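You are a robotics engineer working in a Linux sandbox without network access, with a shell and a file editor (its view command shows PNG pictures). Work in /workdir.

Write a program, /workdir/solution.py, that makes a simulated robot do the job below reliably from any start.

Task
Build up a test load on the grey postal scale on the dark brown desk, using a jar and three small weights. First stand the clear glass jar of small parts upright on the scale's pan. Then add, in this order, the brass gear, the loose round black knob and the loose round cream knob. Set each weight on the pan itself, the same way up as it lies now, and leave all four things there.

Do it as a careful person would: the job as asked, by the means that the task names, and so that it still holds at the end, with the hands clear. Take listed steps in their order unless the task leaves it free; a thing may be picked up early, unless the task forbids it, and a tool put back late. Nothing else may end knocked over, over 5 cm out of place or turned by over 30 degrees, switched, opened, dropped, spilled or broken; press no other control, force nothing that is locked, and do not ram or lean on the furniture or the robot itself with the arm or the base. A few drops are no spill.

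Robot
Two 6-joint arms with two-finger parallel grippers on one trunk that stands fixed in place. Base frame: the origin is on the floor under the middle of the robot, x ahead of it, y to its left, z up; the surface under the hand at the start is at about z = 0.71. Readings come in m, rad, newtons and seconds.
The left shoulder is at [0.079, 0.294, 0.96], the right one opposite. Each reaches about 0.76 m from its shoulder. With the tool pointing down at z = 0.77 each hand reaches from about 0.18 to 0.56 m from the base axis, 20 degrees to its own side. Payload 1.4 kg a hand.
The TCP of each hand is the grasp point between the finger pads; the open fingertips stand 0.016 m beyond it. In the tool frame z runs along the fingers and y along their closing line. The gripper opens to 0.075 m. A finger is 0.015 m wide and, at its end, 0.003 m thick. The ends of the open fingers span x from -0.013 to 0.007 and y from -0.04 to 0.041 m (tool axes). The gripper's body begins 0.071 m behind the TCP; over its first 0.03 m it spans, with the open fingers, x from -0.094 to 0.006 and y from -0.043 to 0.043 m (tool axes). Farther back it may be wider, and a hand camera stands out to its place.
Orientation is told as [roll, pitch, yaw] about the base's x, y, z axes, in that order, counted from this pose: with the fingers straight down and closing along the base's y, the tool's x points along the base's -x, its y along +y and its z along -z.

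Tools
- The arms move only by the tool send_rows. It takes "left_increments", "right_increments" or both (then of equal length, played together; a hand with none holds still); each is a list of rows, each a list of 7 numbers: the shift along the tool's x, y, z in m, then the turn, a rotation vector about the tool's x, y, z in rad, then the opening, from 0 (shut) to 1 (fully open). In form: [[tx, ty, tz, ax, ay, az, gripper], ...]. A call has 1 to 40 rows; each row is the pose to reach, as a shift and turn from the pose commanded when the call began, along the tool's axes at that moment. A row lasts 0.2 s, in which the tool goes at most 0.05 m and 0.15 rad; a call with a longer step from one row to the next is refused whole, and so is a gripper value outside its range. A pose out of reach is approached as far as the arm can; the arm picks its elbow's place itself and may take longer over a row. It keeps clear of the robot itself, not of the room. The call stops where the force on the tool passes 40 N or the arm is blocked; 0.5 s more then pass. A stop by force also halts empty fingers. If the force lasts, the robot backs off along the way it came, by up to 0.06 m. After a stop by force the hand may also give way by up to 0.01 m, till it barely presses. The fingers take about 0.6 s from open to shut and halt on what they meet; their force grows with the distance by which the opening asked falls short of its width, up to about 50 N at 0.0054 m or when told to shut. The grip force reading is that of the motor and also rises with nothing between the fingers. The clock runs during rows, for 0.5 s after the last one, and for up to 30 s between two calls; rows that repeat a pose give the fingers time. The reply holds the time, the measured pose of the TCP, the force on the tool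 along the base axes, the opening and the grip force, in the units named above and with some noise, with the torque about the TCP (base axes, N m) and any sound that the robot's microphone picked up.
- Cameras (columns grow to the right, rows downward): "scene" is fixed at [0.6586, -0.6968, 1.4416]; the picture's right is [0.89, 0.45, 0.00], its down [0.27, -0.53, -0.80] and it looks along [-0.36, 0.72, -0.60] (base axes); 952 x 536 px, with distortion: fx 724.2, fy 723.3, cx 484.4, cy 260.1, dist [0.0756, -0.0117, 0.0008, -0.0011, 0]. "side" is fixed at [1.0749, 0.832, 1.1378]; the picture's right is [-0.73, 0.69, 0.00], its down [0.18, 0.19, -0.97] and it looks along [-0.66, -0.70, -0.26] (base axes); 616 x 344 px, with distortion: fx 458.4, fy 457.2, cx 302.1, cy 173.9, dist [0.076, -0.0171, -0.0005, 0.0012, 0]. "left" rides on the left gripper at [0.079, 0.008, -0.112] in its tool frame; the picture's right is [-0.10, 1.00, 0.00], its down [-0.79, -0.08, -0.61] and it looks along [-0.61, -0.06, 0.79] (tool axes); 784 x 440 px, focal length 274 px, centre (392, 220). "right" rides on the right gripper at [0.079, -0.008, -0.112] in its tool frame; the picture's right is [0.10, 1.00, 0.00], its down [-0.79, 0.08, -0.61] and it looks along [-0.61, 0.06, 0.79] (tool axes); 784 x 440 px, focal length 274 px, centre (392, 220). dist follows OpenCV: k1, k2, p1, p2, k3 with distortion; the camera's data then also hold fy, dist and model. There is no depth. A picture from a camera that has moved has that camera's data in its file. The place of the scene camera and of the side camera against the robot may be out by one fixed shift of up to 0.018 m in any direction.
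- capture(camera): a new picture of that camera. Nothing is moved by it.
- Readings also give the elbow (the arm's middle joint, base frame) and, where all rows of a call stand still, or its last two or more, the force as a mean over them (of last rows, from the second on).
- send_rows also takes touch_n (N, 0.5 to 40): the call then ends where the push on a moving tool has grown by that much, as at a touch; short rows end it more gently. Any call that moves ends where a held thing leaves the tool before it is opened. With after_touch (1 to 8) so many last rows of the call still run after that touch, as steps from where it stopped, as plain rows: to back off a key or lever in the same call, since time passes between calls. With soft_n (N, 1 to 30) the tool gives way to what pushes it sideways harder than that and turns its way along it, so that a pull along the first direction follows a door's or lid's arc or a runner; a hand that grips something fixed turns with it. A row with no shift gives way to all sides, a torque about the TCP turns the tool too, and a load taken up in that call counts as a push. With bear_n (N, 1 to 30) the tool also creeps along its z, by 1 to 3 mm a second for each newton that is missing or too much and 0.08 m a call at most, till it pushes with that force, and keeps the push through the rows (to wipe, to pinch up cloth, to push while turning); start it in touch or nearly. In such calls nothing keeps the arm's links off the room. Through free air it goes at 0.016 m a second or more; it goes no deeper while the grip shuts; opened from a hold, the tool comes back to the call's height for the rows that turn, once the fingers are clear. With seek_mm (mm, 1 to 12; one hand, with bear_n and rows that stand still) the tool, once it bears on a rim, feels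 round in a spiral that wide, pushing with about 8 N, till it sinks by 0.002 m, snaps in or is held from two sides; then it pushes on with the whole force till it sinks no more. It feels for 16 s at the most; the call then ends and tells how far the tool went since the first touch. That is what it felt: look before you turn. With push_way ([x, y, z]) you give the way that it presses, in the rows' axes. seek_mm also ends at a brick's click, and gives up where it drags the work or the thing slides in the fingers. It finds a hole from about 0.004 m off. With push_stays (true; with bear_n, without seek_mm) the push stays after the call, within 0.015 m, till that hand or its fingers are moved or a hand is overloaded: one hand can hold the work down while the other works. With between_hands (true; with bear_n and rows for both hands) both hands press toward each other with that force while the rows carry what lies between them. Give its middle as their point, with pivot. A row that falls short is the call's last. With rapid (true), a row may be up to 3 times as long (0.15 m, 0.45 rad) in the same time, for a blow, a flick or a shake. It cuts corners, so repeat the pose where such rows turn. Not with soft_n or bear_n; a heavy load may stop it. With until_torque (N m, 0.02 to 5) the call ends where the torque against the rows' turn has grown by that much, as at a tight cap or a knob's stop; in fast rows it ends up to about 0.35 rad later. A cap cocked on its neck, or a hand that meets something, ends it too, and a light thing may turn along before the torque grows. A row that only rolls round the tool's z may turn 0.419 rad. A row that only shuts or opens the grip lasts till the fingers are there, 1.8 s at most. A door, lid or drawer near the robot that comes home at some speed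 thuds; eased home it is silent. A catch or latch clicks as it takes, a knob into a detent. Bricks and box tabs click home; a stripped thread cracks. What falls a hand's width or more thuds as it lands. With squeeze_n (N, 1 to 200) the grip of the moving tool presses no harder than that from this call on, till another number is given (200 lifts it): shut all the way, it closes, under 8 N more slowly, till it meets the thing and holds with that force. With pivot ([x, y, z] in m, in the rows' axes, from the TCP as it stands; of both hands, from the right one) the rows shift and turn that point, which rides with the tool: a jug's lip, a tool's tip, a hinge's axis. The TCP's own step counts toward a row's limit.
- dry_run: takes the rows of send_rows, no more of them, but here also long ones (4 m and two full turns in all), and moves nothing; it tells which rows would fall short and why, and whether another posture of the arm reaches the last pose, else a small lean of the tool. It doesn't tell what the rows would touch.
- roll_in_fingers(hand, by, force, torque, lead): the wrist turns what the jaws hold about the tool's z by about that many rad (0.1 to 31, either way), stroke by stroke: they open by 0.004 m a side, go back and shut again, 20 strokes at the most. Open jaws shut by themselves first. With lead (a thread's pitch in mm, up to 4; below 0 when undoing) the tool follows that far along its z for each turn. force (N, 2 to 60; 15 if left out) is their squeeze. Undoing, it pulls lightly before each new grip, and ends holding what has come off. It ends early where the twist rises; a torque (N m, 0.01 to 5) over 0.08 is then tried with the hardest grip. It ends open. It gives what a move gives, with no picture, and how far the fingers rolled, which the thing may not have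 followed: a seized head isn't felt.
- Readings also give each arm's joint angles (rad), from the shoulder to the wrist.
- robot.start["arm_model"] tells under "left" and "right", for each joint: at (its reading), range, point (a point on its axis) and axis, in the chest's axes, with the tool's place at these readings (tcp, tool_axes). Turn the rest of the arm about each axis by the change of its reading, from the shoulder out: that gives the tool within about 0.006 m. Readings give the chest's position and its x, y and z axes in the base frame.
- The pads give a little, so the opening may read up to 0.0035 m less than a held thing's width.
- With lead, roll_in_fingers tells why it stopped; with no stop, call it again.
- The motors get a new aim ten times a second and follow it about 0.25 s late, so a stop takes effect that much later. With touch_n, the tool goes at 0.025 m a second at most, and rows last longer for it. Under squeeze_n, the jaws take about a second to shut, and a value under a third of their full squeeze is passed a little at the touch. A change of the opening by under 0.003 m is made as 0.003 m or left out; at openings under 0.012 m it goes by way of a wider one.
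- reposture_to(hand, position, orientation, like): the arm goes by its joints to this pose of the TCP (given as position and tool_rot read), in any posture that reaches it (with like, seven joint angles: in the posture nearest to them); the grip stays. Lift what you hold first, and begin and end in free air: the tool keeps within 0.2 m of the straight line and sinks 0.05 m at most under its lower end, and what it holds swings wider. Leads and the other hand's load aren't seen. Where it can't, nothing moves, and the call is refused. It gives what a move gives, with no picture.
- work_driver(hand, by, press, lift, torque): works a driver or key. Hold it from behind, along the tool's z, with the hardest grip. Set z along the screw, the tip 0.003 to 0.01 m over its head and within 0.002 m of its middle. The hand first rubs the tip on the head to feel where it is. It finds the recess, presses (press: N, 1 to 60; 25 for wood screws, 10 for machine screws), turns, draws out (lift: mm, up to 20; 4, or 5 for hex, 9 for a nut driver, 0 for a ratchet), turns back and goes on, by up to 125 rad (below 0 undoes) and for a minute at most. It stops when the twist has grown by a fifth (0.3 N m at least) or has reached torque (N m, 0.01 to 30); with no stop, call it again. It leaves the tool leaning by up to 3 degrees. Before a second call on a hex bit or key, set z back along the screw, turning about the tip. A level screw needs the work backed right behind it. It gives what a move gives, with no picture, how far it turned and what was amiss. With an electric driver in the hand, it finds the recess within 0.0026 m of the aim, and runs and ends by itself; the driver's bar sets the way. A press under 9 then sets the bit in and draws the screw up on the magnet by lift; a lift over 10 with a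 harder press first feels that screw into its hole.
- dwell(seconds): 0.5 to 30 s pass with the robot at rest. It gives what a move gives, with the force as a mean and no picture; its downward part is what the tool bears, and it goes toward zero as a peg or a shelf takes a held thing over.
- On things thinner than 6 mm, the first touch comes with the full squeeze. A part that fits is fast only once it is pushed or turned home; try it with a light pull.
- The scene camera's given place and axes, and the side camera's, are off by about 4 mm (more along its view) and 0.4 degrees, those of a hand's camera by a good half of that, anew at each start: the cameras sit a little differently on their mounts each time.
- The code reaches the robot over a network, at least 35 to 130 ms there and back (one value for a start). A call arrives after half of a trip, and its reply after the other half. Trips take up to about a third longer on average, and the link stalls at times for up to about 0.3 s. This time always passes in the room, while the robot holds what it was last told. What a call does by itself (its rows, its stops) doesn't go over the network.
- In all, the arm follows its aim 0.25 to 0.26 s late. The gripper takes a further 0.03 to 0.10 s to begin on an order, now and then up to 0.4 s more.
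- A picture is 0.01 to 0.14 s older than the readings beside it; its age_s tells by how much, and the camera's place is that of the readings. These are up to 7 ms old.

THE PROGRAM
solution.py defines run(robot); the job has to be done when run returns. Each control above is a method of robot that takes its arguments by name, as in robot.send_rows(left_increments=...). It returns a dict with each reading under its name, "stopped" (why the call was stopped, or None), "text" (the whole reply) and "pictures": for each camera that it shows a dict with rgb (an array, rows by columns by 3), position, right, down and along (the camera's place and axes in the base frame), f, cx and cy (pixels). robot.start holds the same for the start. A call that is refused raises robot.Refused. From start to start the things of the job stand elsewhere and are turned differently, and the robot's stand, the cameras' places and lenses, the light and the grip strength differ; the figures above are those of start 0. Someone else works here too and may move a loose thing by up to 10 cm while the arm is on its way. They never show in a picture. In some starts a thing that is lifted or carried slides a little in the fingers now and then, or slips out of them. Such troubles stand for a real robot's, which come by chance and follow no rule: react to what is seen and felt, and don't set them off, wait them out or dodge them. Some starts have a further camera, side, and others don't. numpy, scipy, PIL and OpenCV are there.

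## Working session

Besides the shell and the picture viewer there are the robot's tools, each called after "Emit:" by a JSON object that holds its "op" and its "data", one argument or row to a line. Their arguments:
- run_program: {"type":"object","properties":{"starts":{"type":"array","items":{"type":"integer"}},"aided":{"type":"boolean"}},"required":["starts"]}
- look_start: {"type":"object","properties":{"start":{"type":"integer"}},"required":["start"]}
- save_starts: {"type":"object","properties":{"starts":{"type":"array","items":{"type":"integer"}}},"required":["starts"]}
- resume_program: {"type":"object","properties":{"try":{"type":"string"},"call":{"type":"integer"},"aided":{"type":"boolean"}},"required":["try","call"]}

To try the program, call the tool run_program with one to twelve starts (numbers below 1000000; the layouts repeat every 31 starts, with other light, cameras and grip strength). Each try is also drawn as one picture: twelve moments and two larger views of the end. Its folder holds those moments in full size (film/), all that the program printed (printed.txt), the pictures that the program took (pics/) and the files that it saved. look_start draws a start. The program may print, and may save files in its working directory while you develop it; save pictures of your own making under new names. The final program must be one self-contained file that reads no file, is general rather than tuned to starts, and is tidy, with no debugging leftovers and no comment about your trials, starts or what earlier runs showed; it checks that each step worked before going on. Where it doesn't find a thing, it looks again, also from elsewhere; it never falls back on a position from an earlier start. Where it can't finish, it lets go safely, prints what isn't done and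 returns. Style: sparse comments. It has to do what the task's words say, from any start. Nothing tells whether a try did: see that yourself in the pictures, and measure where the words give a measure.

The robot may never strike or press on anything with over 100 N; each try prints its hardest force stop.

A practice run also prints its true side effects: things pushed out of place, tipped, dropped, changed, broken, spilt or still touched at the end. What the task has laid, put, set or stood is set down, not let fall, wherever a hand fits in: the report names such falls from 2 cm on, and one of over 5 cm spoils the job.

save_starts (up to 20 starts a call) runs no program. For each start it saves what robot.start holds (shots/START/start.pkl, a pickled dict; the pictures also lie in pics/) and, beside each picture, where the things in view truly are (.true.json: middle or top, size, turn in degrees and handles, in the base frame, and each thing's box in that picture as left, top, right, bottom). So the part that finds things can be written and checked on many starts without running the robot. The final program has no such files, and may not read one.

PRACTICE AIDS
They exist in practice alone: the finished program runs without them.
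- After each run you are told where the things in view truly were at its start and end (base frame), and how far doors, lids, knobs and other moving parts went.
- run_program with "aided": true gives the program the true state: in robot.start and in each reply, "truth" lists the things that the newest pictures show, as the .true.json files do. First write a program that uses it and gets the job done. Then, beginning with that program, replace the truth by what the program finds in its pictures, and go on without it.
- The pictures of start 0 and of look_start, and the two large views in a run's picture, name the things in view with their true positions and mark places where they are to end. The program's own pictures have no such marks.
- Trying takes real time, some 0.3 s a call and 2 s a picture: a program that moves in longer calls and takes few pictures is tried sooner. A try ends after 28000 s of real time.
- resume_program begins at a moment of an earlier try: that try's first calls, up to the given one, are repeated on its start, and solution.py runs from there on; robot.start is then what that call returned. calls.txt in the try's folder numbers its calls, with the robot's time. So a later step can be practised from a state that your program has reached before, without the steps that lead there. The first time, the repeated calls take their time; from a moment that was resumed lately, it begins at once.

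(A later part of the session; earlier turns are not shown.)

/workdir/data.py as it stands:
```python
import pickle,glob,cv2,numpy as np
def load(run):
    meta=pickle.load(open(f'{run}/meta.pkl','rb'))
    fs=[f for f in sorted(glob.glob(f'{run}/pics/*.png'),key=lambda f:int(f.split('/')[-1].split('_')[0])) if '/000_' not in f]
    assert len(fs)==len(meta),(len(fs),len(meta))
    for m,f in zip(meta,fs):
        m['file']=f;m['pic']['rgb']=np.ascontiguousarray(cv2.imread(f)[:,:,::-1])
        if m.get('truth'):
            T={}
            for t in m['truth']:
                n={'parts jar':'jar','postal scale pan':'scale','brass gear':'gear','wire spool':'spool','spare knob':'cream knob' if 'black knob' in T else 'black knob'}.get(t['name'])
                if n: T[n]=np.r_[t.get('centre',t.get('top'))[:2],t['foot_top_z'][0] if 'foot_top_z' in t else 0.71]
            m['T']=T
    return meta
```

View /workdir/runs/007_start2/film.png

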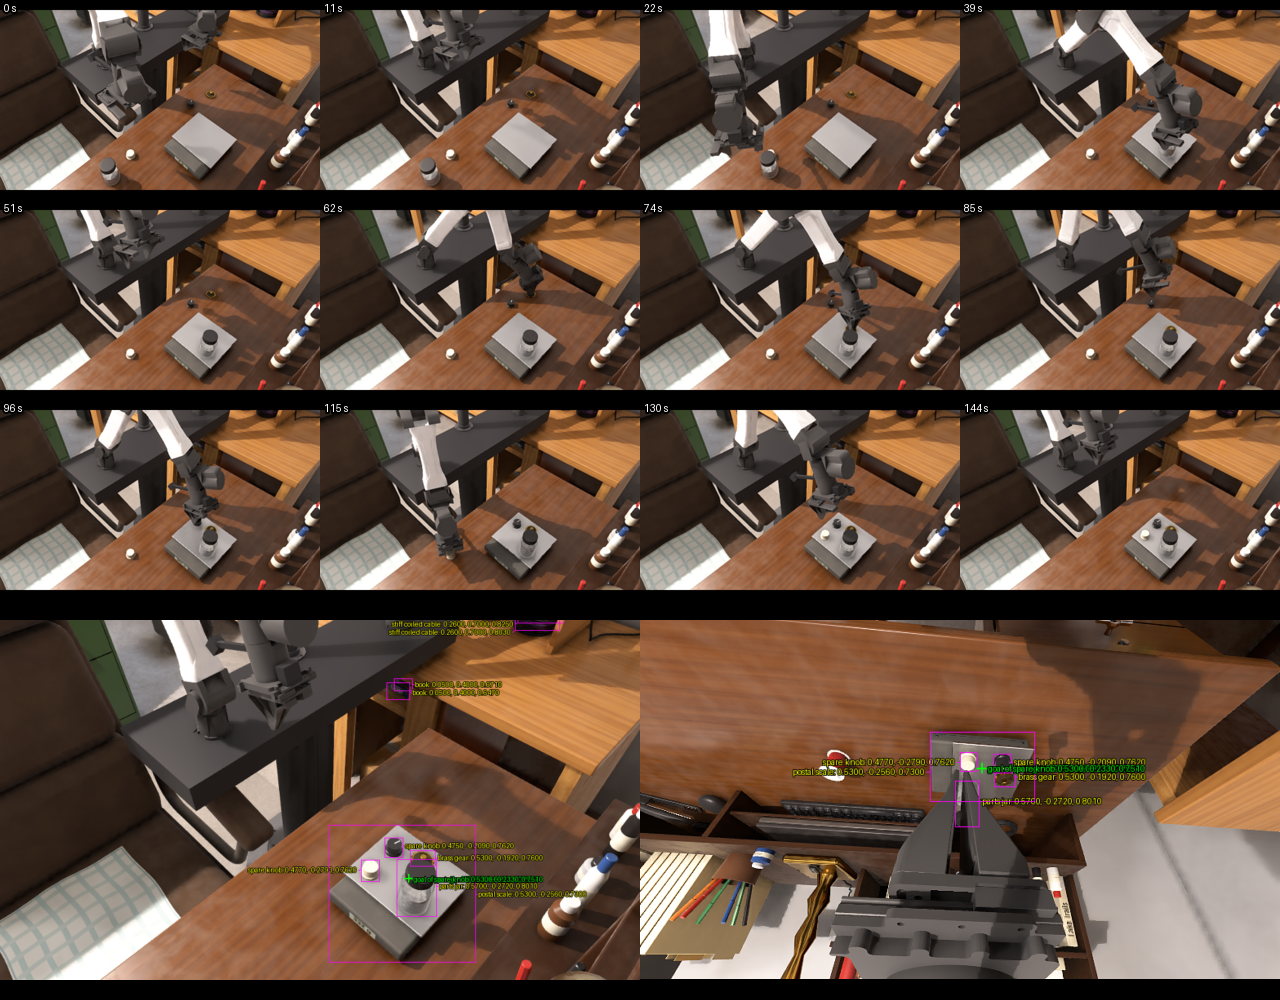

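```bash
cd /workdir && python3 -c "
import json
d=json.load(open('shots/0/pics/000_scene.true.json'))
for k,v in d.items():
    if k=='things':
        for t in v[:7]:print(t)
    else: print(k,v)
"; grep -A9 SET_DOWN runs/007_start2/log.txt | grep -v LOOK | cut -c1-150
```

```text
time_s 0.0
{'name': 'parts jar', 'centre': [0.522, -0.062, 0.76], 'size': [0.056, 0.056, 0.1], 'yaw': 162.0, 'tilt': 0, 'foot_top_z': [0.71, 0.81], 'box': [585, 350, 635, 434]}
{'name': 'postal scale pan', 'top': [0.53, 0.122, 0.751], 'size': [0.17, 0.15], 'yaw': 0.0}
{'name': 'brass gear', 'centre': [0.379, 0.118, 0.719], 'size': [0.044, 0.044, 0.018], 'yaw': 26.0, 'tilt': 0, 'foot_top_z': [0.71, 0.728], 'box': [542, 294, 571, 315]}
{'name': 'spare knob', 'centre': [0.346, 0.195, 0.721], 'size': [0.034, 0.034, 0.022], 'yaw': 71.0, 'tilt': 0, 'foot_top_z': [0.71, 0.732], 'box': [546, 257, 566, 279]}
{'name': 'spare knob', 'centre': [0.329, -0.087, 0.721], 'size': [0.034, 0.034, 0.022], 'yaw': -105.0, 'tilt': 0, 'foot_top_z': [0.71, 0.732], 'box': [453, 363, 479, 392]}
{'name': 'postal scale', 'centre': [0.53, 0.1, 0.73], 'size': [0.18, 0.205, 0.041], 'yaw': 0.0, 'tilt': 0, 'foot_top_z': [0.71, 0.751], 'box': [569, 267, 733, 408]}
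{'name': 'desk left writing slide', 'centre': [0.534, 0.05, 0.661], 'handles': [[0.284, 0.05, 0.661]], 'moves': 'slides', 'axis': [-1.0, 0.0, 0.0], 'now': 0.0, 'shut_open': [0.0, 0.3]}
SET_DOWN right [ 0.5708 -0.2766  0.8108] 
   t40.9 r n2 d [2.8 2.6 9.2] p [ 0.5776 -0.2703  0.8278] F [-0.1, -0.6, -0.6] w 0.0551 50.3   
   t42.3 r n11 d [ 9.9 -0.1 17.4] p [ 0.5729 -0.2709  0.8226] F [-0.1, 0.3, -1.2] w 0.0551 50.0 {'touch_n': 3} stopped in row 3 (right hand): the forc
   t43.8 r n11 d [ 9.6 -0.1 17.6] p [ 0.5676 -0.2719  0.815 ] F [1.6, 0.9, 0.0] w 0.0551 50.2 {'touch_n': 3} stopped in row 5 (right hand): the force 
   t45.1 r n3 d [0. 0. 0.] p [ 0.5692 -0.2715  0.8154] F [1.7, 0.8, -0.5] w 0.0751 0.0   
   t46.7 r n5 d [-41.6   0.7 -79.3] p [ 0.5687 -0.2714  0.8973] F [2.8, -0.5, -1.8] w 0.0751 0.1   
      est-true sc[ 0 -7  0] ja[-2 -6  0] ge[ 4 -6  0] bl[ 2 -5  0] cr[-1 -7  0] sp[-305 -336 -165]
   t47.7 r n1 d [-3.4  0.1 -6.6] p [ 0.5685 -0.2714  0.9048] F [0.1, -1.3, -2.6] w 0.0751 0.0   
--
SET_DOWN right [ 0.528  -0.1951  0.7756] 
   t71.5 r n3 d [ 9.  -0.4  7.8] p [ 0.5252 -0.1898  0.7856] F [0.0, 0.0, 0.2] w 0.0106 50.2   
   t72.8 r n11 d [13.1 -0.3 15.1] p [ 0.5259 -0.1894  0.7828] F [-0.4, 0.4, -0.4] w 0.0106 50.2 {'touch_n': 3} stopped in row 4 (right hand): the forc
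   t74.1 r n11 d [13.1 -0.4 15.1] p [ 0.5265 -0.1886  0.7824] F [1.3, 1.1, -0.2] w 0.0106 49.9 {'touch_n': 3} stopped in row 4 (right hand): the force
   t75.5 r n3 d [0. 0. 0.] p [ 0.5275 -0.1888  0.7825] F [0.6, 0.5, -0.2] w 0.0398 0.0   
   t76.7 r n3 d [-28.4   1.1 -32.4] p [ 0.525  -0.1897  0.8178] F [-1.2, -0.1, -2.2] w 0.0398 0.0   
      est-true sc[ 1 -6  0] ja[ 0 -6  0] ge[ 2 -6  0] bl[ 2 -4  0] cr[ 0 -6  0] sp[-302 -335 -165]
   t78.5 r n5 d [-55.9   1.7 -65. ] p [ 0.5255 -0.1899  0.9024] F [-0.2, -1.4, -1.3] w 0.0398 0.0   
--
SET_DOWN right [ 0.4689 -0.2137  0.7747] 
   t97.7 r n2 d [4.6 0.6 8.6] p [ 0.47   -0.2063  0.7853] F [-5.6, -1.2, 1.4] w 0.0302 49.0   
   t98.7 r n11 d [ 9.6 -0.4 17.5] p [ 0.4685 -0.2069  0.7825] F [-0.2, -0.2, -1.2] w 0.0302 49.7 {'touch_n': 3} stopped in row 2 (right hand): the for
   t100.0 r n11 d [ 9.5 -0.3 17.6] p [ 0.4686 -0.2069  0.7824] F [0.2, 0.4, -0.2] w 0.0302 49.6 {'touch_n': 3} stopped in row 3 (right hand): the forc
   t101.4 r n3 d [0. 0. 0.] p [ 0.4686 -0.2071  0.7823] F [-0.7, 0.1, -0.1] w 0.0581 0.1   
   t102.5 r n3 d [-23.1   0.8 -42.7] p [ 0.4652 -0.2076  0.824 ] F [-0.1, 0.5, -4.8] w 0.0581 0.1   
      est-true sc[ 2 -6  0] ja[ 1 -5  0] ge[ 3 -6  0] bl[ 2 -6  0] cr[ 2 -6  0] sp[-1 -7  0]
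   t104.2 r n4 d [-36.4   1.  -69.6] p [ 0.4666 -0.2082  0.9022] F [-0.8, 0.6, -2.1] w 0.0581 0.1   
--
SET_DOWN right [ 0.47   -0.286   0.7754] 
   t123.3 r n2 d [3.  1.4 8.7] p [ 0.4689 -0.2788  0.7873] F [-2.9, -0.2, 1.3] w 0.0302 50.2   
   t124.8 r n11 d [ 9.6 -0.2 17.6] p [ 0.4694 -0.2789  0.7815] F [0.8, 0.4, -1.0] w 0.0302 49.8 {'touch_n': 3} stopped in row 5 (right hand): the forc
   t125.9 r n11 d [ 9.6 -0.2 17.6] p [ 0.4693 -0.2785  0.7812] F [-1.7, -0.8, 0.5] w 0.0302 50.1 {'touch_n': 3} stopped in row 3 (right hand): the for
   t127.3 r n3 d [0. 0. 0.] p [ 0.47   -0.2781  0.7813] F [-0.5, 0.3, 0.1] w 0.0581 0.1   
   t128.4 r n3 d [-22.9   0.5 -41.8] p [ 0.468  -0.2783  0.8223] F [5.2, 0.4, -3.5] w 0.0581 0.0   
      est-true sc[ 3 -6  0] ja[ 2 -5  0] ge[ 4 -6  0] bl[ 3 -6  0] cr[ 3 -6  0] sp[ 0 -6  0]
   t130.4 r n5 d [-38.3   1.  -71.5] p [ 0.4685 -0.2771  0.9034] F [-0.4, -0.4, -2.6] w 0.0581 0.1   
```

Emit:
{"op": "run_program", "data": {
  "starts": [0,3,4,5,6,7],
  "aided": true
}}

```text
start 0: the program ran to its end; ended at 154 s after 135 calls; force stops 0; side effects: none; picture: runs/008_start0/film.png
truly, at the start (base frame, m): parts jar middle [0.522, -0.062, 0.76], turned 162.0 degrees; postal scale pan top [0.53, 0.122, 0.751], turned 0.0 degrees; brass gear middle [0.379, 0.118, 0.719], turned 26.0 degrees; spare knob middle [0.346, 0.195, 0.721], turned 71.0 degrees; spare knob middle [0.329, -0.087, 0.721], turned -105.0 degrees; postal scale middle [0.53, 0.1, 0.73], turned 0.0 degrees; desk left writing slide middle [0.534, 0.05, 0.661], slid to 0.0 (shut 0.0, open 0.3); wire spool middle [0.55, -0.223, 0.735], turned 0.0 degrees; bottle of cement middle [0.76, 0.09, 0.912], turned -90.0 degrees
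truly, at the end (base frame, m): parts jar middle [0.553, 0.096, 0.801], turned -166.0 degrees; postal scale pan top [0.53, 0.122, 0.751], turned 0.0 degrees; brass gear middle [0.531, 0.164, 0.76], turned 5.0 degrees; spare knob middle [0.469, 0.145, 0.762], turned 88.0 degrees; spare knob middle [0.473, 0.073, 0.762], turned -122.0 degrees; wire spool middle [0.55, -0.223, 0.735], turned 0.0 degrees; gooseneck lamp power switch middle [0.314, 0.724, 0.961], turned to -0.0 degrees (shut 0.0, open 18.0); postal scale middle [0.53, 0.1, 0.73], turned 0.0 degrees; book middle [0.05, 0.5, 0.671], turned 3.0 degrees
truly, parts that move: desk left writing slide slides from 0 (shut) to 300 (open) mm: 0 at the start, 0 to 0 on the way, 0 at the end; desk left top drawer slides from 0 (shut) to 380 (open) mm: 0 at the start, 0 to 0 on the way, 0 at the end; desk left file drawer slides from 0 (shut) to 400 (open) mm: 0 at the start, 0 to 0 on the way, 0 at the end; gooseneck lamp power switch turns from 0 (shut) to 18 (open) degrees: -0 at the start, -0 to -0 on the way, -0 at the end

start 3: the program ran to its end; ended at 144 s after 129 calls; force stops 0; side effects: none; picture: runs/008_start3/film.png
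truly, at the start (base frame, m): parts jar middle [0.465, -0.212, 0.76], turned -178.0 degrees; postal scale pan top [0.48, -0.018, 0.751], turned 0.0 degrees; brass gear middle [0.43, 0.131, 0.719], turned -72.0 degrees; spare knob middle [0.295, 0.076, 0.721], turned -99.0 degrees; spare knob middle [0.335, -0.003, 0.721], turned 126.0 degrees; postal scale middle [0.48, -0.04, 0.73], turned 0.0 degrees; bottle of cement middle [0.71, -0.01, 0.912], turned -90.0 degrees; wire spool middle [0.5, -0.363, 0.735], turned 0.0 degrees; bottle of ink middle [0.715, -0.055, 0.935], turned -90.0 degrees; desk left top drawer middle [0.454, -0.05, 0.557], slid to 0.0 (shut 0.0, open 0.38); tin of flux middle [0.71, -0.125, 0.9], turned -90.0 degrees
truly, at the end (base frame, m): parts jar middle [0.516, -0.061, 0.801], turned -163.0 degrees; postal scale pan top [0.48, -0.018, 0.751], turned 0.0 degrees; brass gear middle [0.491, 0.027, 0.76], turned -91.0 degrees; spare knob middle [0.422, 0.019, 0.762], turned -116.0 degrees; spare knob middle [0.427, -0.062, 0.762], turned 108.0 degrees; gooseneck lamp power switch middle [0.264, 0.624, 0.961], turned to -0.0 degrees (shut 0.0, open 18.0); wire spool middle [0.5, -0.363, 0.735], turned 0.0 degrees; gooseneck lamp middle [0.203, 0.67, 1.122], turned 0.0 degrees; postal scale middle [0.48, -0.04, 0.73], turned 0.0 degrees; book middle [0.0, 0.4, 0.671], turned 3.0 degrees; stiff coiled cable middle [0.21, 0.7, 0.825], turned 140.0 degrees; desk speaker middle [0.14, 0.73, 1.03], turned -20.0 degrees; desk microphone middle [0.0, 0.67, 1.086], turned 30.0 degrees
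truly, parts that move: desk left top drawer slides from 0 (shut) to 380 (open) mm: 0 at the start, 0 to 0 on the way, 0 at the end; desk speaker volume knob turns from 0 (shut) to 180 (open) degrees: 0 at the start, 0 to 0 on the way, 0 at the end; desk left writing slide slides from 0 (shut) to 300 (open) mm: 0 at the start, 0 to 0 on the way, 0 at the end; gooseneck lamp power switch turns from 0 (shut) to 18 (open) degrees: -0 at the start, -0 to -0 on the way, -0 at the end
the gear has moved

start 4: the program ran to its end; ended at 133 s after 117 calls; force stops 0; side effects: none; picture: runs/008_start4/film.png
truly, at the start (base frame, m): parts jar middle [0.547, -0.184, 0.76], turned 130.0 degrees; postal scale pan top [0.53, 0.009, 0.751], turned 0.0 degrees; brass gear middle [0.305, 0.119, 0.719], turned 173.0 degrees; spare knob middle [0.375, 0.062, 0.721], turned -116.0 degrees; spare knob middle [0.343, -0.178, 0.721], turned -177.0 degrees; postal scale middle [0.53, -0.013, 0.73], turned 0.0 degrees; wire spool middle [0.55, -0.336, 0.735], turned 0.0 degrees; desk left writing slide middle [0.534, -0.05, 0.661], slid to 0.0 (shut 0.0, open 0.3); bottle of cement middle [0.76, -0.01, 0.912], turned -90.0 degrees
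truly, at the end (base frame, m): parts jar middle [0.567, -0.031, 0.801], turned 145.0 degrees; postal scale pan top [0.53, 0.009, 0.751], turned 0.0 degrees; brass gear middle [0.543, 0.052, 0.76], turned 161.0 degrees; spare knob middle [0.474, 0.047, 0.762], turned -110.0 degrees; spare knob middle [0.465, -0.049, 0.762], turned -168.0 degrees; gooseneck lamp power switch middle [0.314, 0.624, 0.961], turned to -0.0 degrees (shut 0.0, open 18.0); gooseneck lamp middle [0.253, 0.67, 1.122], turned 0.0 degrees; desk speaker volume knob middle [0.17, 0.675, 0.962], turned to 0.0 degrees (shut 0.0, open 180.0); wire spool middle [0.55, -0.336, 0.735], turned 0.0 degrees; book middle [0.05, 0.4, 0.671], turned 3.0 degrees; book middle [0.05, 0.4, 0.647], turned 0.0 degrees; desk microphone middle [0.05, 0.67, 1.086], turned 30.0 degrees; desk speaker middle [0.19, 0.73, 1.03], turned -20.0 degrees; stiff coiled cable middle [0.26, 0.7, 0.825], turned 140.0 degrees; stiff coiled cable middle [0.26, 0.7, 0.803], turned 70.0 degrees
truly, parts that move: desk left writing slide slides from 0 (shut) to 300 (open) mm: 0 at the start, 0 to 0 on the way, 0 at the end; desk left top drawer slides from 0 (shut) to 380 (open) mm: 0 at the start, 0 to 0 on the way, 0 at the end; desk left file drawer slides from 0 (shut) to 400 (open) mm: 0 at the start, 0 to 0 on the way, 0 at the end; gooseneck lamp power switch turns from 0 (shut) to 18 (open) degrees: -0 at the start, -0 to -0 on the way, -0 at the end; desk speaker volume knob turns from 0 (shut) to 180 (open) degrees: 0 at the start, 0 to 0 on the way, 0 at the end

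start 5: the program ran to its end; ended at 143 s after 121 calls; force stops 0; side effects: brass gear was let fall 4 cm into its place; spare knob was let fall 4 cm into its place; spare knob was let fall 3 cm into its place; picture: runs/008_start5/film.png
truly, at the start (base frame, m): parts jar middle [0.555, -0.381, 0.76], turned -122.0 degrees; postal scale pan top [0.53, -0.122, 0.751], turned 0.0 degrees; brass gear middle [0.298, 0.117, 0.719], turned 94.0 degrees; spare knob middle [0.379, -0.174, 0.721], turned 100.0 degrees; spare knob middle [0.333, -0.281, 0.721], turned -48.0 degrees; postal scale middle [0.53, -0.144, 0.73], turned 0.0 degrees; desk left writing slide middle [0.534, 0.0, 0.661], slid to 0.0 (shut 0.0, open 0.3); wire spool middle [0.55, -0.467, 0.735], turned 0.0 degrees; desk left top drawer middle [0.504, 0.0, 0.557], slid to 0.0 (shut 0.0, open 0.38); seat cloth middle [0.074, -0.639, 0.554], its own corners [[0.23, -0.798, 0.554], [0.231, -0.496, 0.554], [-0.072, -0.487, 0.554], [-0.074, -0.789, 0.554]], 100% lying open
truly, at the end (base frame, m): parts jar middle [0.561, -0.165, 0.801], turned -68.0 degrees; postal scale pan top [0.53, -0.122, 0.751], turned 0.0 degrees; brass gear middle [0.473, -0.018, 0.719], turned 142.0 degrees; spare knob middle [0.415, -0.023, 0.721], turned 88.0 degrees; spare knob middle [0.399, -0.103, 0.721], turned -23.0 degrees; gooseneck lamp power switch middle [0.314, 0.674, 0.961], turned to -0.0 degrees (shut 0.0, open 18.0); book middle [0.05, 0.45, 0.671], turned 3.0 degrees; postal scale middle [0.53, -0.145, 0.73], turned 0.0 degrees; wire spool middle [0.55, -0.467, 0.735], turned 0.0 degrees; book middle [0.05, 0.45, 0.647], turned 0.0 degrees; gooseneck lamp middle [0.253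, 0.72, 1.122], turned 0.0 degrees
truly, parts that move: desk left writing slide slides from 0 (shut) to 300 (open) mm: 0 at the start, 0 to 0 on the way, 0 at the end; desk left top drawer slides from 0 (shut) to 380 (open) mm: 0 at the start, 0 to 0 on the way, 0 at the end; gooseneck lamp power switch turns from 0 (shut) to 18 (open) degrees: -0 at the start, -0 to -0 on the way, -0 at the end; desk lamp power switch turns from 0 (shut) to 18 (open) degrees: -0 at the start, -0 to -0 on the way, -0 at the end; desk speaker volume knob turns from 0 (shut) to 180 (open) degrees: 0 at the start, 0 to 0 on the way, 0 at the end
the gear is not seen on the pan
the black knob is not seen on the pan
the cream knob is not seen on the pan

start 6: the program ran to its end; ended at 138 s after 128 calls; force stops 0; side effects: none; picture: runs/008_start6/film.png
truly, at the start (base frame, m): parts jar middle [0.395, -0.287, 0.76], turned -63.0 degrees; postal scale pan top [0.53, -0.031, 0.751], turned 0.0 degrees; brass gear middle [0.528, 0.11, 0.719], turned 82.0 degrees; spare knob middle [0.376, -0.01, 0.721], turned 117.0 degrees; spare knob middle [0.298, -0.194, 0.721], turned -99.0 degrees; postal scale middle [0.53, -0.053, 0.73], turned 0.0 degrees; wire spool middle [0.55, -0.376, 0.735], turned 0.0 degrees; bottle of varnish middle [0.76, -0.24, 0.917], turned -90.0 degrees; oil pen middle [0.765, -0.19, 0.942], turned -90.0 degrees; tin of flux middle [0.76, -0.125, 0.9], turned -90.0 degrees; desk left top drawer middle [0.504, -0.05, 0.557], slid to 0.0 (shut 0.0, open 0.38); bottle of ink middle [0.765, -0.055, 0.935], turned -90.0 degrees
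truly, at the end (base frame, m): parts jar middle [0.569, -0.073, 0.801], turned -39.0 degrees; postal scale pan top [0.53, -0.031, 0.751], turned 0.0 degrees; brass gear middle [0.541, 0.015, 0.76], turned 57.0 degrees; spare knob middle [0.472, 0.006, 0.762], turned 125.0 degrees; spare knob middle [0.472, -0.073, 0.762], turned -59.0 degrees; wire spool middle [0.55, -0.376, 0.735], turned 0.0 degrees
truly, parts that move: desk left top drawer slides from 0 (shut) to 380 (open) mm: 0 at the start, 0 to 0 on the way, 0 at the end; desk left writing slide slides from 0 (shut) to 300 (open) mm: 0 at the start, 0 to 0 on the way, 0 at the end

start 7: the program ran to its end; ended at 131 s after 118 calls; force stops 0; side effects: none; picture: runs/008_start7/film.png
truly, at the start (base frame, m): parts jar middle [0.519, -0.353, 0.76], turned -133.0 degrees; postal scale pan top [0.48, -0.16, 0.751], turned 0.0 degrees; brass gear middle [0.305, -0.077, 0.719], turned -60.0 degrees; spare knob middle [0.32, -0.138, 0.721], turned -3.0 degrees; spare knob middle [0.333, -0.196, 0.721], turned 40.0 degrees; postal scale middle [0.48, -0.182, 0.73], turned 0.0 degrees; desk left writing slide middle [0.484, -0.05, 0.661], slid to 0.0 (shut 0.0, open 0.3); wire spool middle [0.5, -0.505, 0.735], turned 0.0 degrees; desk left top drawer middle [0.454, -0.05, 0.557], slid to 0.0 (shut 0.0, open 0.38); bottle of cement middle [0.71, -0.01, 0.912], turned -90.0 degrees; bottle of ink middle [0.715, -0.055, 0.935], turned -90.0 degrees
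truly, at the end (base frame, m): parts jar middle [0.519, -0.198, 0.801], turned -113.0 degrees; postal scale pan top [0.48, -0.16, 0.751], turned 0.0 degrees; brass gear middle [0.492, -0.116, 0.76], turned -46.0 degrees; spare knob middle [0.425, -0.109, 0.762], turned 25.0 degrees; spare knob middle [0.43, -0.193, 0.762], turned 20.0 degrees; postal scale middle [0.48, -0.182, 0.73], turned 0.0 degrees; wire spool middle [0.5, -0.505, 0.735], turned 0.0 degrees; stiff coiled cable middle [0.21, 0.7, 0.803], turned 70.0 degrees; book middle [0.0, 0.4, 0.647], turned 0.0 degrees
truly, parts that move: desk left writing slide slides from 0 (shut) to 300 (open) mm: 0 at the start, 0 to 0 on the way, 0 at the end; desk left top drawer slides from 0 (shut) to 380 (open) mm: 0 at the start, 0 to 0 on the way, 0 at the end; gooseneck lamp power switch turns from 0 (shut) to 18 (open) degrees: -0 at the start, -0 to -0 on the way, -0 at the end; desk left file drawer slides from 0 (shut) to 400 (open) mm: 0 at the start, 0 to 0 on the way, 0 at the end
```

```bash
cd /workdir && grep -E "LOOK|est-true|TRANSFER|SET_DOWN" runs/008_start5/log.txt | head -34 | sed 's/| err.*//' | cut -c1-200; OMP_NUM_THREADS=1 python3 rp.py 008s5 7 8 9 10 11 12
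```

```text
 LOOK 0 1.4s scale/None 0.91, jar/None 0.98, gear/None 0.10, black/None 0.88, cream/None 0.96, spool/None 0.85 
      est-true sc[-2 -7  0] ja[ 3 -6  0] bl[  1 -10   0] cr[  3 -13   0] sp[ 6 -9  0]
 LOOK 1 0.5s scale/0 0.97, jar/0 0.97, gear/None 0.98, black/0 0.99, cream/0 0.98, spool/0 0.94 
      est-true sc[ -3 -13   0] ja[ -8 -12   0] ge[  2 -13   0] bl[ -3 -13   0] cr[ -4 -14   0] sp[ -9 -14   0]
 LOOK 2 0.3s scale/0 0.89, jar/0 0.96, gear/0 0.99, black/0 0.97, cream/0 0.97, spool/0 0.99 
      est-true sc[ -2 -10   0] ja[-6 -9  0] ge[ 1 -9  0] bl[-2 -8  0] cr[-3 -8  0]
 LOOK 3 0.2s scale/0 0.96, black/0 0.99, cream/0 0.98, spool/0 0.98 
      est-true sc[-3 -8  0] ja[-6 -7  0] ge[ 1 -9  0] bl[-2 -7  0] cr[-3 -7  0] sp[-6 -7  0]
TRANSFER jar
 LOOK 4 0.2s jar/0 0.96, spool/0 0.98 
      est-true sc[-2 -8  0] ja[-4 -6  0] ge[ 0 -9  0] bl[-1 -7  0] cr[-2 -7  0] sp[-304 -274 -165]
 LOOK 5 0.1s jar/0 0.95, spool/0 0.98 
      est-true sc[-2 -8  0] ja[-3 -6  0] ge[ 0 -9  0] bl[-1 -7  0] cr[-1 -7  0] sp[-3 -7  0]
 LOOK 6 0.2s jar/0 0.88, spool/0 0.99 
      est-true sc[-2 -8  0] ja[-3 -6  0] ge[ 0 -9  0] bl[-1 -7  0] cr[-1 -7  0] sp[-3 -7  0]
 LOOK 7 0.1s spool/0 0.99 
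      est-true sc[-2 -8  0] ge[ 0 -9  0] bl[ 0 -7  0] cr[-1 -7  0] sp[-3 -7  0] HELD [ 0.545 -0.38   0.709  0.812] [-5.3805 -5.3073  1.7388]
 LOOK 8 0.1s scale/0 0.95 
      est-true sc[-2 -7  0] ge[ 0 -9  0] bl[ 0 -7  0] cr[-1 -7  0] sp[-302 -434 -165] HELD [ 0.576 -0.163  0.777  0.878] [-2.7291 -7.2376 -0.9004]
SET_DOWN right [ 0.567  -0.1676  0.8094] 
 LOOK 9 0.2s scale/0 0.81, jar/0 0.88 
      est-true sc[-2 -8  0] ja[-4 -8  0] ge[ 0 -9  0] bl[ 0 -7  0] cr[-1 -7  0] sp[-303 -435 -165]
 LOOK 10 0.1s scale/0 0.80, jar/0 0.87 
      est-true sc[-2 -8  0] ja[-4 -8  0] ge[ 1 -9  0] bl[ 0 -7  0] cr[-1 -7  0] sp[-303 -435 -165]
TRANSFER gear
 LOOK 11 0.2s scale/0 0.81, jar/0 0.73, gear/0 0.96, black/0 1.00, cream/0 0.96 
      est-true sc[-2 -7  0] ja[-4 -8  0] ge[-1 -9  0] bl[-1 -7  0] cr[-1 -8  0] sp[-3 -8  0]
 LOOK 12 0.2s scale/0 0.55, scale/0.035 0.00, jar/0 0.67, gear/0 0.96, cream/0 0.93 
      est-true sc[-3 -7  0] ja[-5 -7  0] ge[-1 -9  0] bl[-1 -7  0] cr[-1 -8  0] sp[-3 -7  0]
 LOOK 13 0.2s scale/0 0.69, jar/0 0.54, jar/0.035 0.21, gear/0 0.67, cream/0 0.00, cream/0.035 0.00 
      est-true sc[-71  48   0] ja[-4 -8  0] ge[-1 -7  0] bl[ 0 -8  0] cr[ 0 -8  0] sp[-2 -8  0]
 LOOK 14 0.2s cream/0 0.39, cream/0.035 0.00, cream/0.14 0.29 
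      est-true sc[-71  48   0] ja[-4 -8  0] bl[ 0 -8  0] cr[ 0 -8  0] sp[-2 -8  0] HELD [0.283 0.126 0.716 0.739] [ 0.6802 -6.8407  1.966 ]
 LOOK 15 0.2s scale/0 0.26, scale/0.035 0.00, scale/0.14 0.40, black/0 0.99, cream/0 0.97, spool/0 0.96 
008s5 7 spool/0 0.99
008s5 8 scale/0 0.95
008s5 9 scale/0 0.81, jar/0 0.88
008s5 10 scale/0 0.80, jar/0 0.87
008s5 11 scale/0 0.81, jar/0 0.73, gear/0 0.96, black/0 1.00, cream/0 0.97
008s5 12 scale/0 0.56, scale/0.035 0.00, jar/0 0.67, gear/0 0.96, cream/0 0.95
```

View /workdir/v/a.jpg

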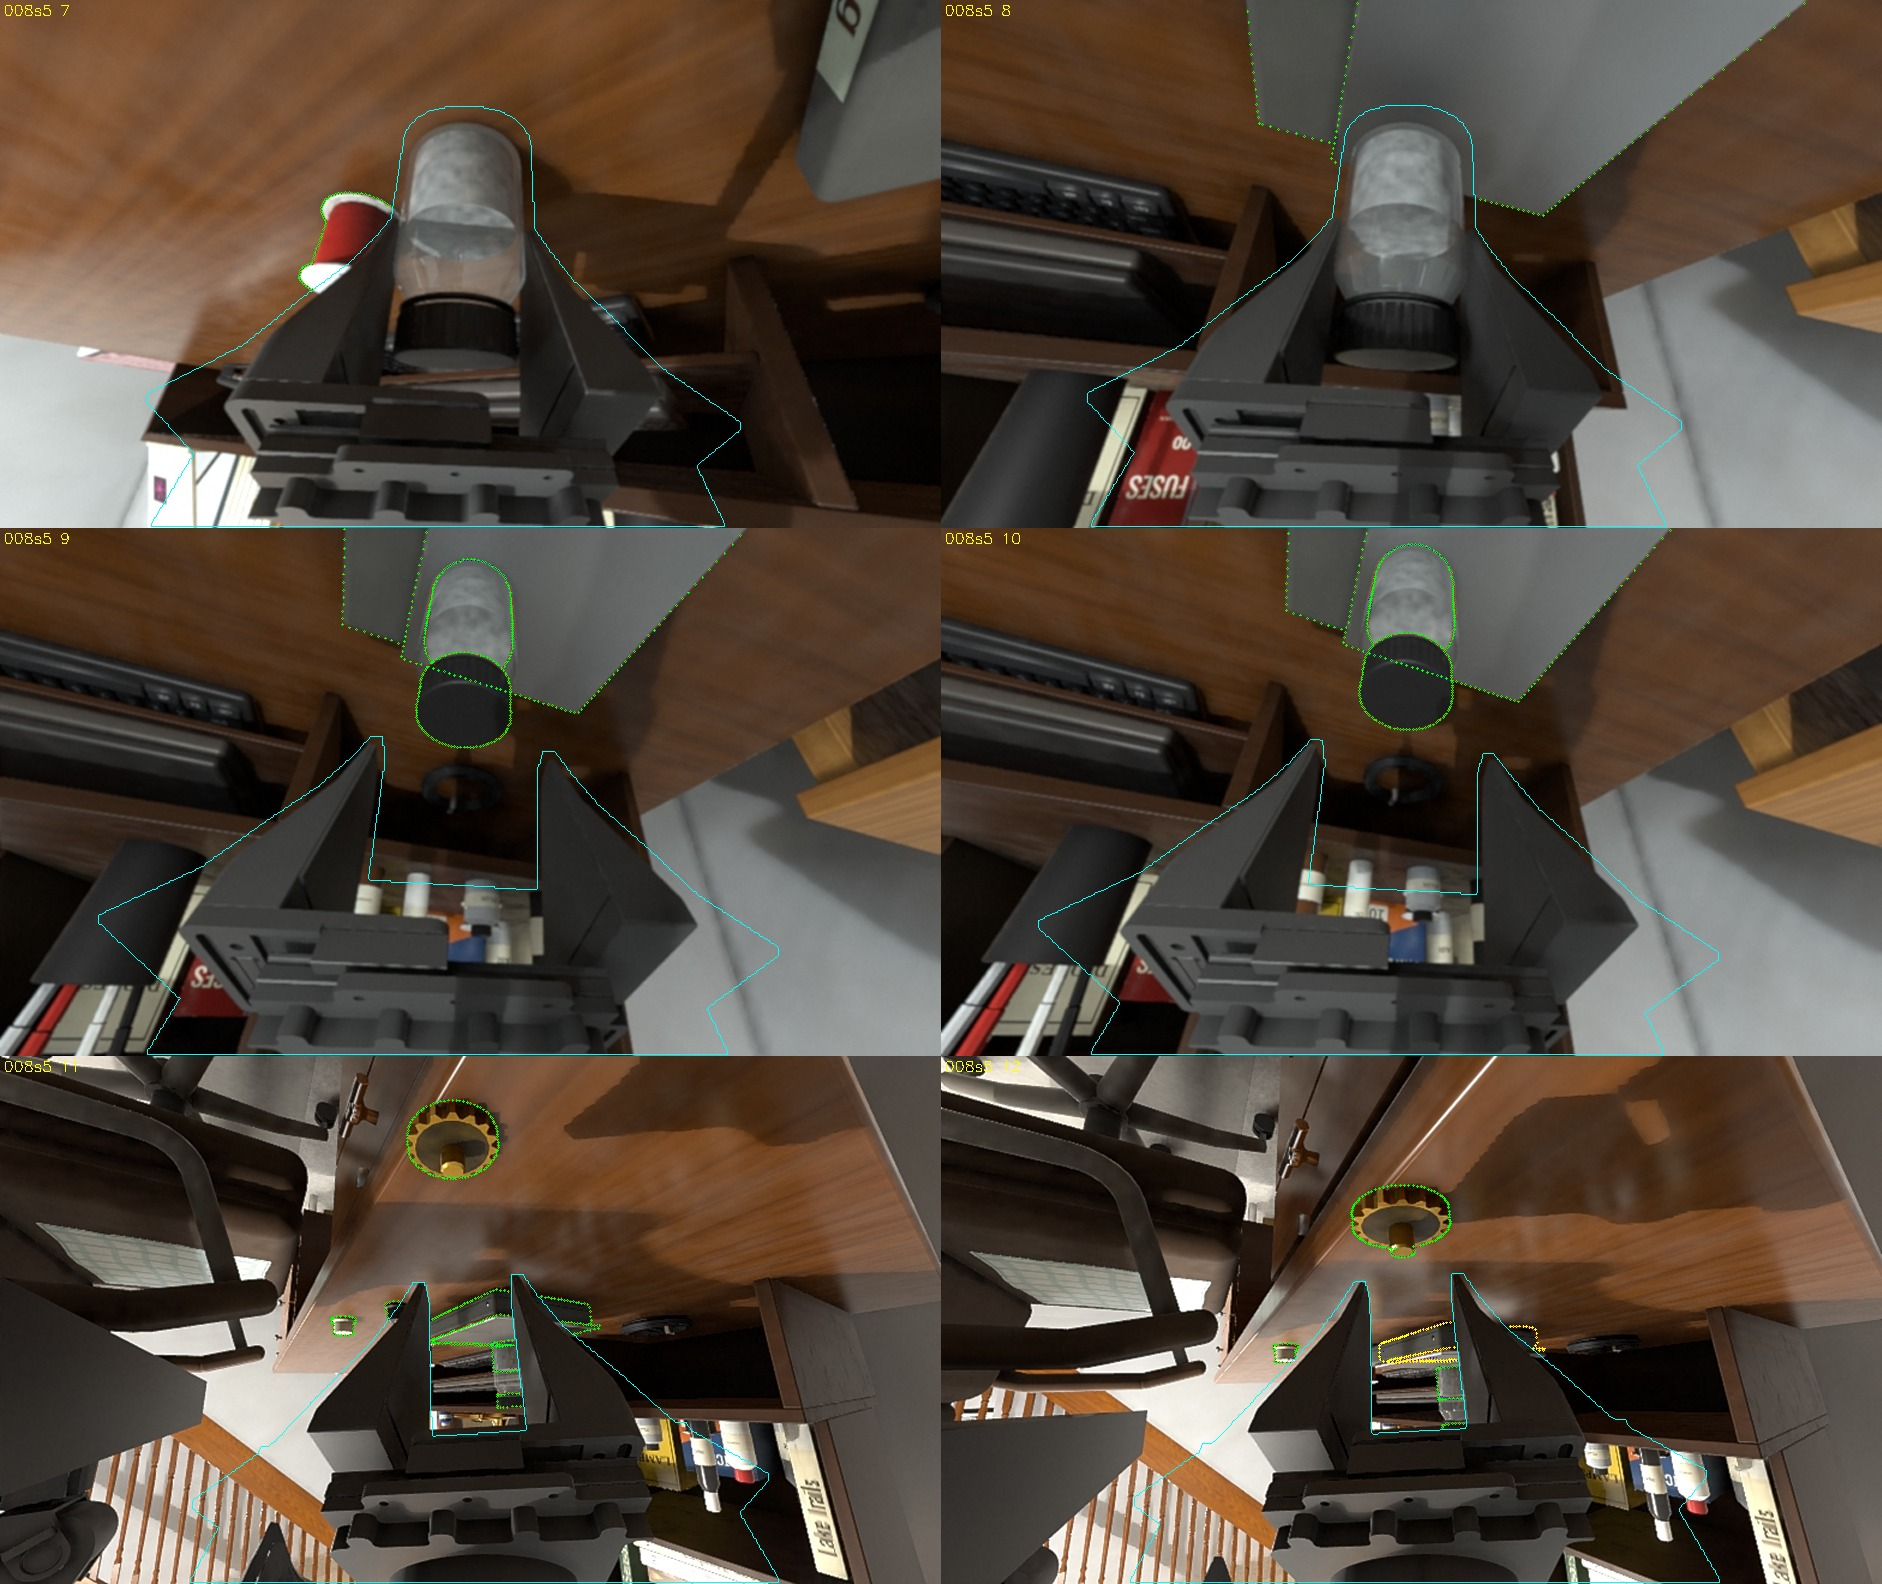

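```bash
cd /workdir && cat > held.py <<'EOF'
import sys,pickle,numpy as np,glob
from scipy.spatial.transform import Rotation as Rot
np.set_printoptions(precision=1,suppress=True,linewidth=220)
N={'jar':0,'gear':2,'black knob':3,'cream knob':4}
for run in sorted(sum([glob.glob('runs/%s_*'%a) for a in sys.argv[1:]],[])):
    M=pickle.load(open(run+'/meta.pkl','rb'));o=[]
    for i,m in enumerate(M):
        if not m['held'] or not m['truth']:continue
        t=m['truth'][N[m['held'][0]]];e=m['state'][:9] if m['side']=='left' else m['state'][9:18]
        g=m['state'][18:21]-np.r_[m['truth'][1]['top'][:2],0.71]
        R=m['R']@Rot.from_rotvec(e[:3]).as_matrix();c=m['p']+e[3:6]+R@m['held'][1]+[0,0,t['size'][2]/2]
        o.append('%s%d(%d,%d,%d)t%d'%(m['held'][0][0],i,*np.round((np.array(t['centre'])-c+g)*1000),t['tilt']))
    print(run[5:],' '.join(o))
EOF
python3 held.py 007 008; grep -A14 "CARRY  cream" runs/008_start4/log.txt | cut -c1-200
```

```text
007_start1 j7(5,-1,0)t3 j8(-1,1,1)t1 j9(0,1,0)t1 g15(1,4,1)t3 g16(0,3,1)t2 g17(0,2,2)t1 b23(0,0,1)t2 b24(0,1,1)t1 b25(1,0,1)t0 c31(1,0,1)t1 c32(2,1,1)t1
007_start2 j10(4,-2,-2)t3 j11(1,1,0)t2 j12(2,1,1)t1 g19(-3,-1,0)t2 g20(0,0,0)t0 g21(0,0,0)t0 b27(1,-2,0)t1 b28(1,0,-1)t2 b29(2,0,-1)t1 c35(2,-1,0)t1 c36(2,0,1)t1 c37(2,0,1)t0
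008_start0 j8(2,-2,-1)t3 j9(0,2,0)t2 g15(1,0,0)t1 g16(0,0,1)t3 b22(-9,1,1)t0 b23(-1,1,0)t2 b24(0,0,1)t1 c30(11,2,-1)t0 c31(1,1,-1)t1 c32(0,1,0)t0
008_start3 j7(5,1,2)t3 j8(-1,1,1)t1 g18(-1,1,0)t1 g19(-2,2,0)t1 b25(0,1,-1)t2 b26(-1,1,0)t2 b27(0,1,0)t0 c33(2,1,0)t1 c34(1,1,1)t1
008_start4 j7(3,3,1)t3 j8(2,2,-1)t0 j9(2,2,0)t1 g15(1,2,0)t1 g16(0,1,0)t0 b22(1,3,0)t1 b23(0,2,0)t2 c29(-1,4,0)t1 c30(-2,1,2)t1
008_start5 j7(4,-2,0)t2 j8(1,0,1)t1 g14(-72,55,0)t5 g15(-73,56,-5)t1 b21(-67,59,-1)t1 b22(-65,57,-1)t1 c28(-70,56,0)t1 c29(-64,58,-2)t1
008_start6 j7(4,2,1)t3 j8(0,0,-5)t0 g14(2,2,-2)t2 g15(0,2,2)t1 g16(0,1,2)t1 b22(1,-1,0)t1 b23(1,1,-1)t1 c30(2,0,0)t1 c31(1,1,-1)t2 c32(1,1,-1)t1
008_start7 j7(3,0,0)t3 j8(2,1,-1)t1 j9(2,2,-1)t1 g15(-8,2,-1)t2 g16(-1,1,-1)t2 g17(-1,1,-1)t1 b23(0,-1,0)t1 b24(1,3,0)t1 b25(1,1,1)t0 c31(1,-1,0)t1 c32(2,1,0)t1
CARRY  cream knob
 LOOK 29 0.1s scale/0 0.80, spool/0 0.99 | err [-1.9  1.9 -2.5] [-0.9 -3.1 -2.1]
      est-true sc[-1  7  0] ja[0 6 0] ge[-1  6  0] bl[-1  5  0] sp[3 5 0] HELD [ 0.34  -0.179  0.728  0.751] [0.1869 2.4809 0.9559]
   t110.5 r n20 d [-167.5   86.7   64.6] p [ 0.4684 -0.0328  0.8   ] F [-6.0, -3.0, 1.1] w 0.0308 48.6   
 LOOK 30 0.1s scale/0 0.75, black/0 0.99 | err [-2.2  1.6 -2.7] [-0.3 -2.2 -5. ]
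      est-true sc[0 7 0] ja[0 6 0] ge[-1  6  0] bl[-1  5  0] sp[-297 -241 -165] HELD [ 0.473 -0.037  0.773  0.796] [ 1.0655  5.891  -0.4403]
SET_DOWN right [ 0.4674 -0.0358  0.7739] 
   t111.9 r n3 d [ 8.5 -0.3  9.9] p [ 0.4676 -0.0339  0.7874] F [-2.2, -0.7, 0.8] w 0.0308 48.8   
   t112.9 r n11 d [11.3  0.1 16.5] p [ 0.4666 -0.0344  0.786 ] F [-1.0, -1.2, 0.0] w 0.0308 48.4 {'touch_n': 3} stopped in row 2 (right hand): the force on the tool changed by as much as was asked; th
   t113.9 r n11 d [11.2  0.1 16.5] p [ 0.4668 -0.0348  0.7859] F [-0.5, 0.4, 0.1] w 0.0308 48.6 {'touch_n': 3} stopped in row 2 (right hand): the force on the tool changed by as much as was asked; the
   t115.3 r n3 d [0. 0. 0.] p [ 0.4672 -0.0347  0.7863] F [-3.4, -1.4, 0.5] w 0.0578 0.0   
   t116.5 r n3 d [-27.5  -0.4 -40.5] p [ 0.4664 -0.0354  0.8267] F [-1.4, -0.7, -2.7] w 0.0578 0.1   
 LOOK 31 0.3s scale/0 0.79, jar/0 0.70, gear/0 0.98, black/0 0.99, cream/0 0.96 | err [-2.2  1.7 -2.8] [-0.9 -2.4 -5.1]
      est-true sc[0 7 0] ja[0 6 0] ge[-1  6  0] bl[-1  6  0] cr[0 5 0] sp[-297 -241 -165]
   t118.3 r n4 d [-43.2  -0.7 -65.4] p [ 0.4673 -0.0367  0.9041] F [-0.3, -0.2, -3.8] w 0.0578 0.2   
```

```bash
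cd /workdir && python3 -c "
import pickle
M=pickle.load(open('runs/008_start4/meta.pkl','rb'))
for i in range(29,len(M)):print(i,M[i]['truth'][4])
"; OMP_NUM_THREADS=1 python3 rp.py 008s4 28 30 31 16
```

```text
29 {'name': 'spare knob', 'centre': [0.34, -0.179, 0.74], 'size': [0.034, 0.034, 0.022], 'yaw': -177.0, 'tilt': 1, 'foot_top_z': [0.728, 0.751]}
30 {'name': 'spare knob', 'centre': [0.473, -0.037, 0.785], 'size': [0.034, 0.034, 0.022], 'yaw': -169.0, 'tilt': 1, 'foot_top_z': [0.773, 0.796]}
31 {'name': 'spare knob', 'centre': [0.465, -0.049, 0.762], 'size': [0.034, 0.034, 0.022], 'yaw': -168.0, 'tilt': 0, 'foot_top_z': [0.751, 0.773]}
32 {'name': 'spare knob', 'centre': [0.465, -0.049, 0.762], 'size': [0.034, 0.034, 0.022], 'yaw': -168.0, 'tilt': 0, 'foot_top_z': [0.751, 0.773]}
33 {'name': 'spare knob', 'centre': [0.465, -0.049, 0.762], 'size': [0.034, 0.034, 0.022], 'yaw': -168.0, 'tilt': 0, 'foot_top_z': [0.751, 0.773]}
34 {'name': 'spare knob', 'centre': [0.465, -0.049, 0.762], 'size': [0.034, 0.034, 0.022], 'yaw': -168.0, 'tilt': 0, 'foot_top_z': [0.751, 0.773]}
35 {'name': 'spare knob', 'centre': [0.465, -0.049, 0.762], 'size': [0.034, 0.034, 0.022], 'yaw': -168.0, 'tilt': 0, 'foot_top_z': [0.751, 0.773]}
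36 {'name': 'spare knob', 'centre': [0.465, -0.049, 0.762], 'size': [0.034, 0.034, 0.022], 'yaw': -168.0, 'tilt': 0, 'foot_top_z': [0.751, 0.773]}
008s4 28 scale/0 0.71, cream/0 0.98, spool/0 0.99
008s4 30 scale/0 0.75, black/0 0.99
008s4 31 scale/0 0.79, jar/0 0.70, gear/0 0.98, black/0 0.99, cream/0 0.96
008s4 16 scale/0 0.89, cream/0 0.99, spool/0 0.98
```

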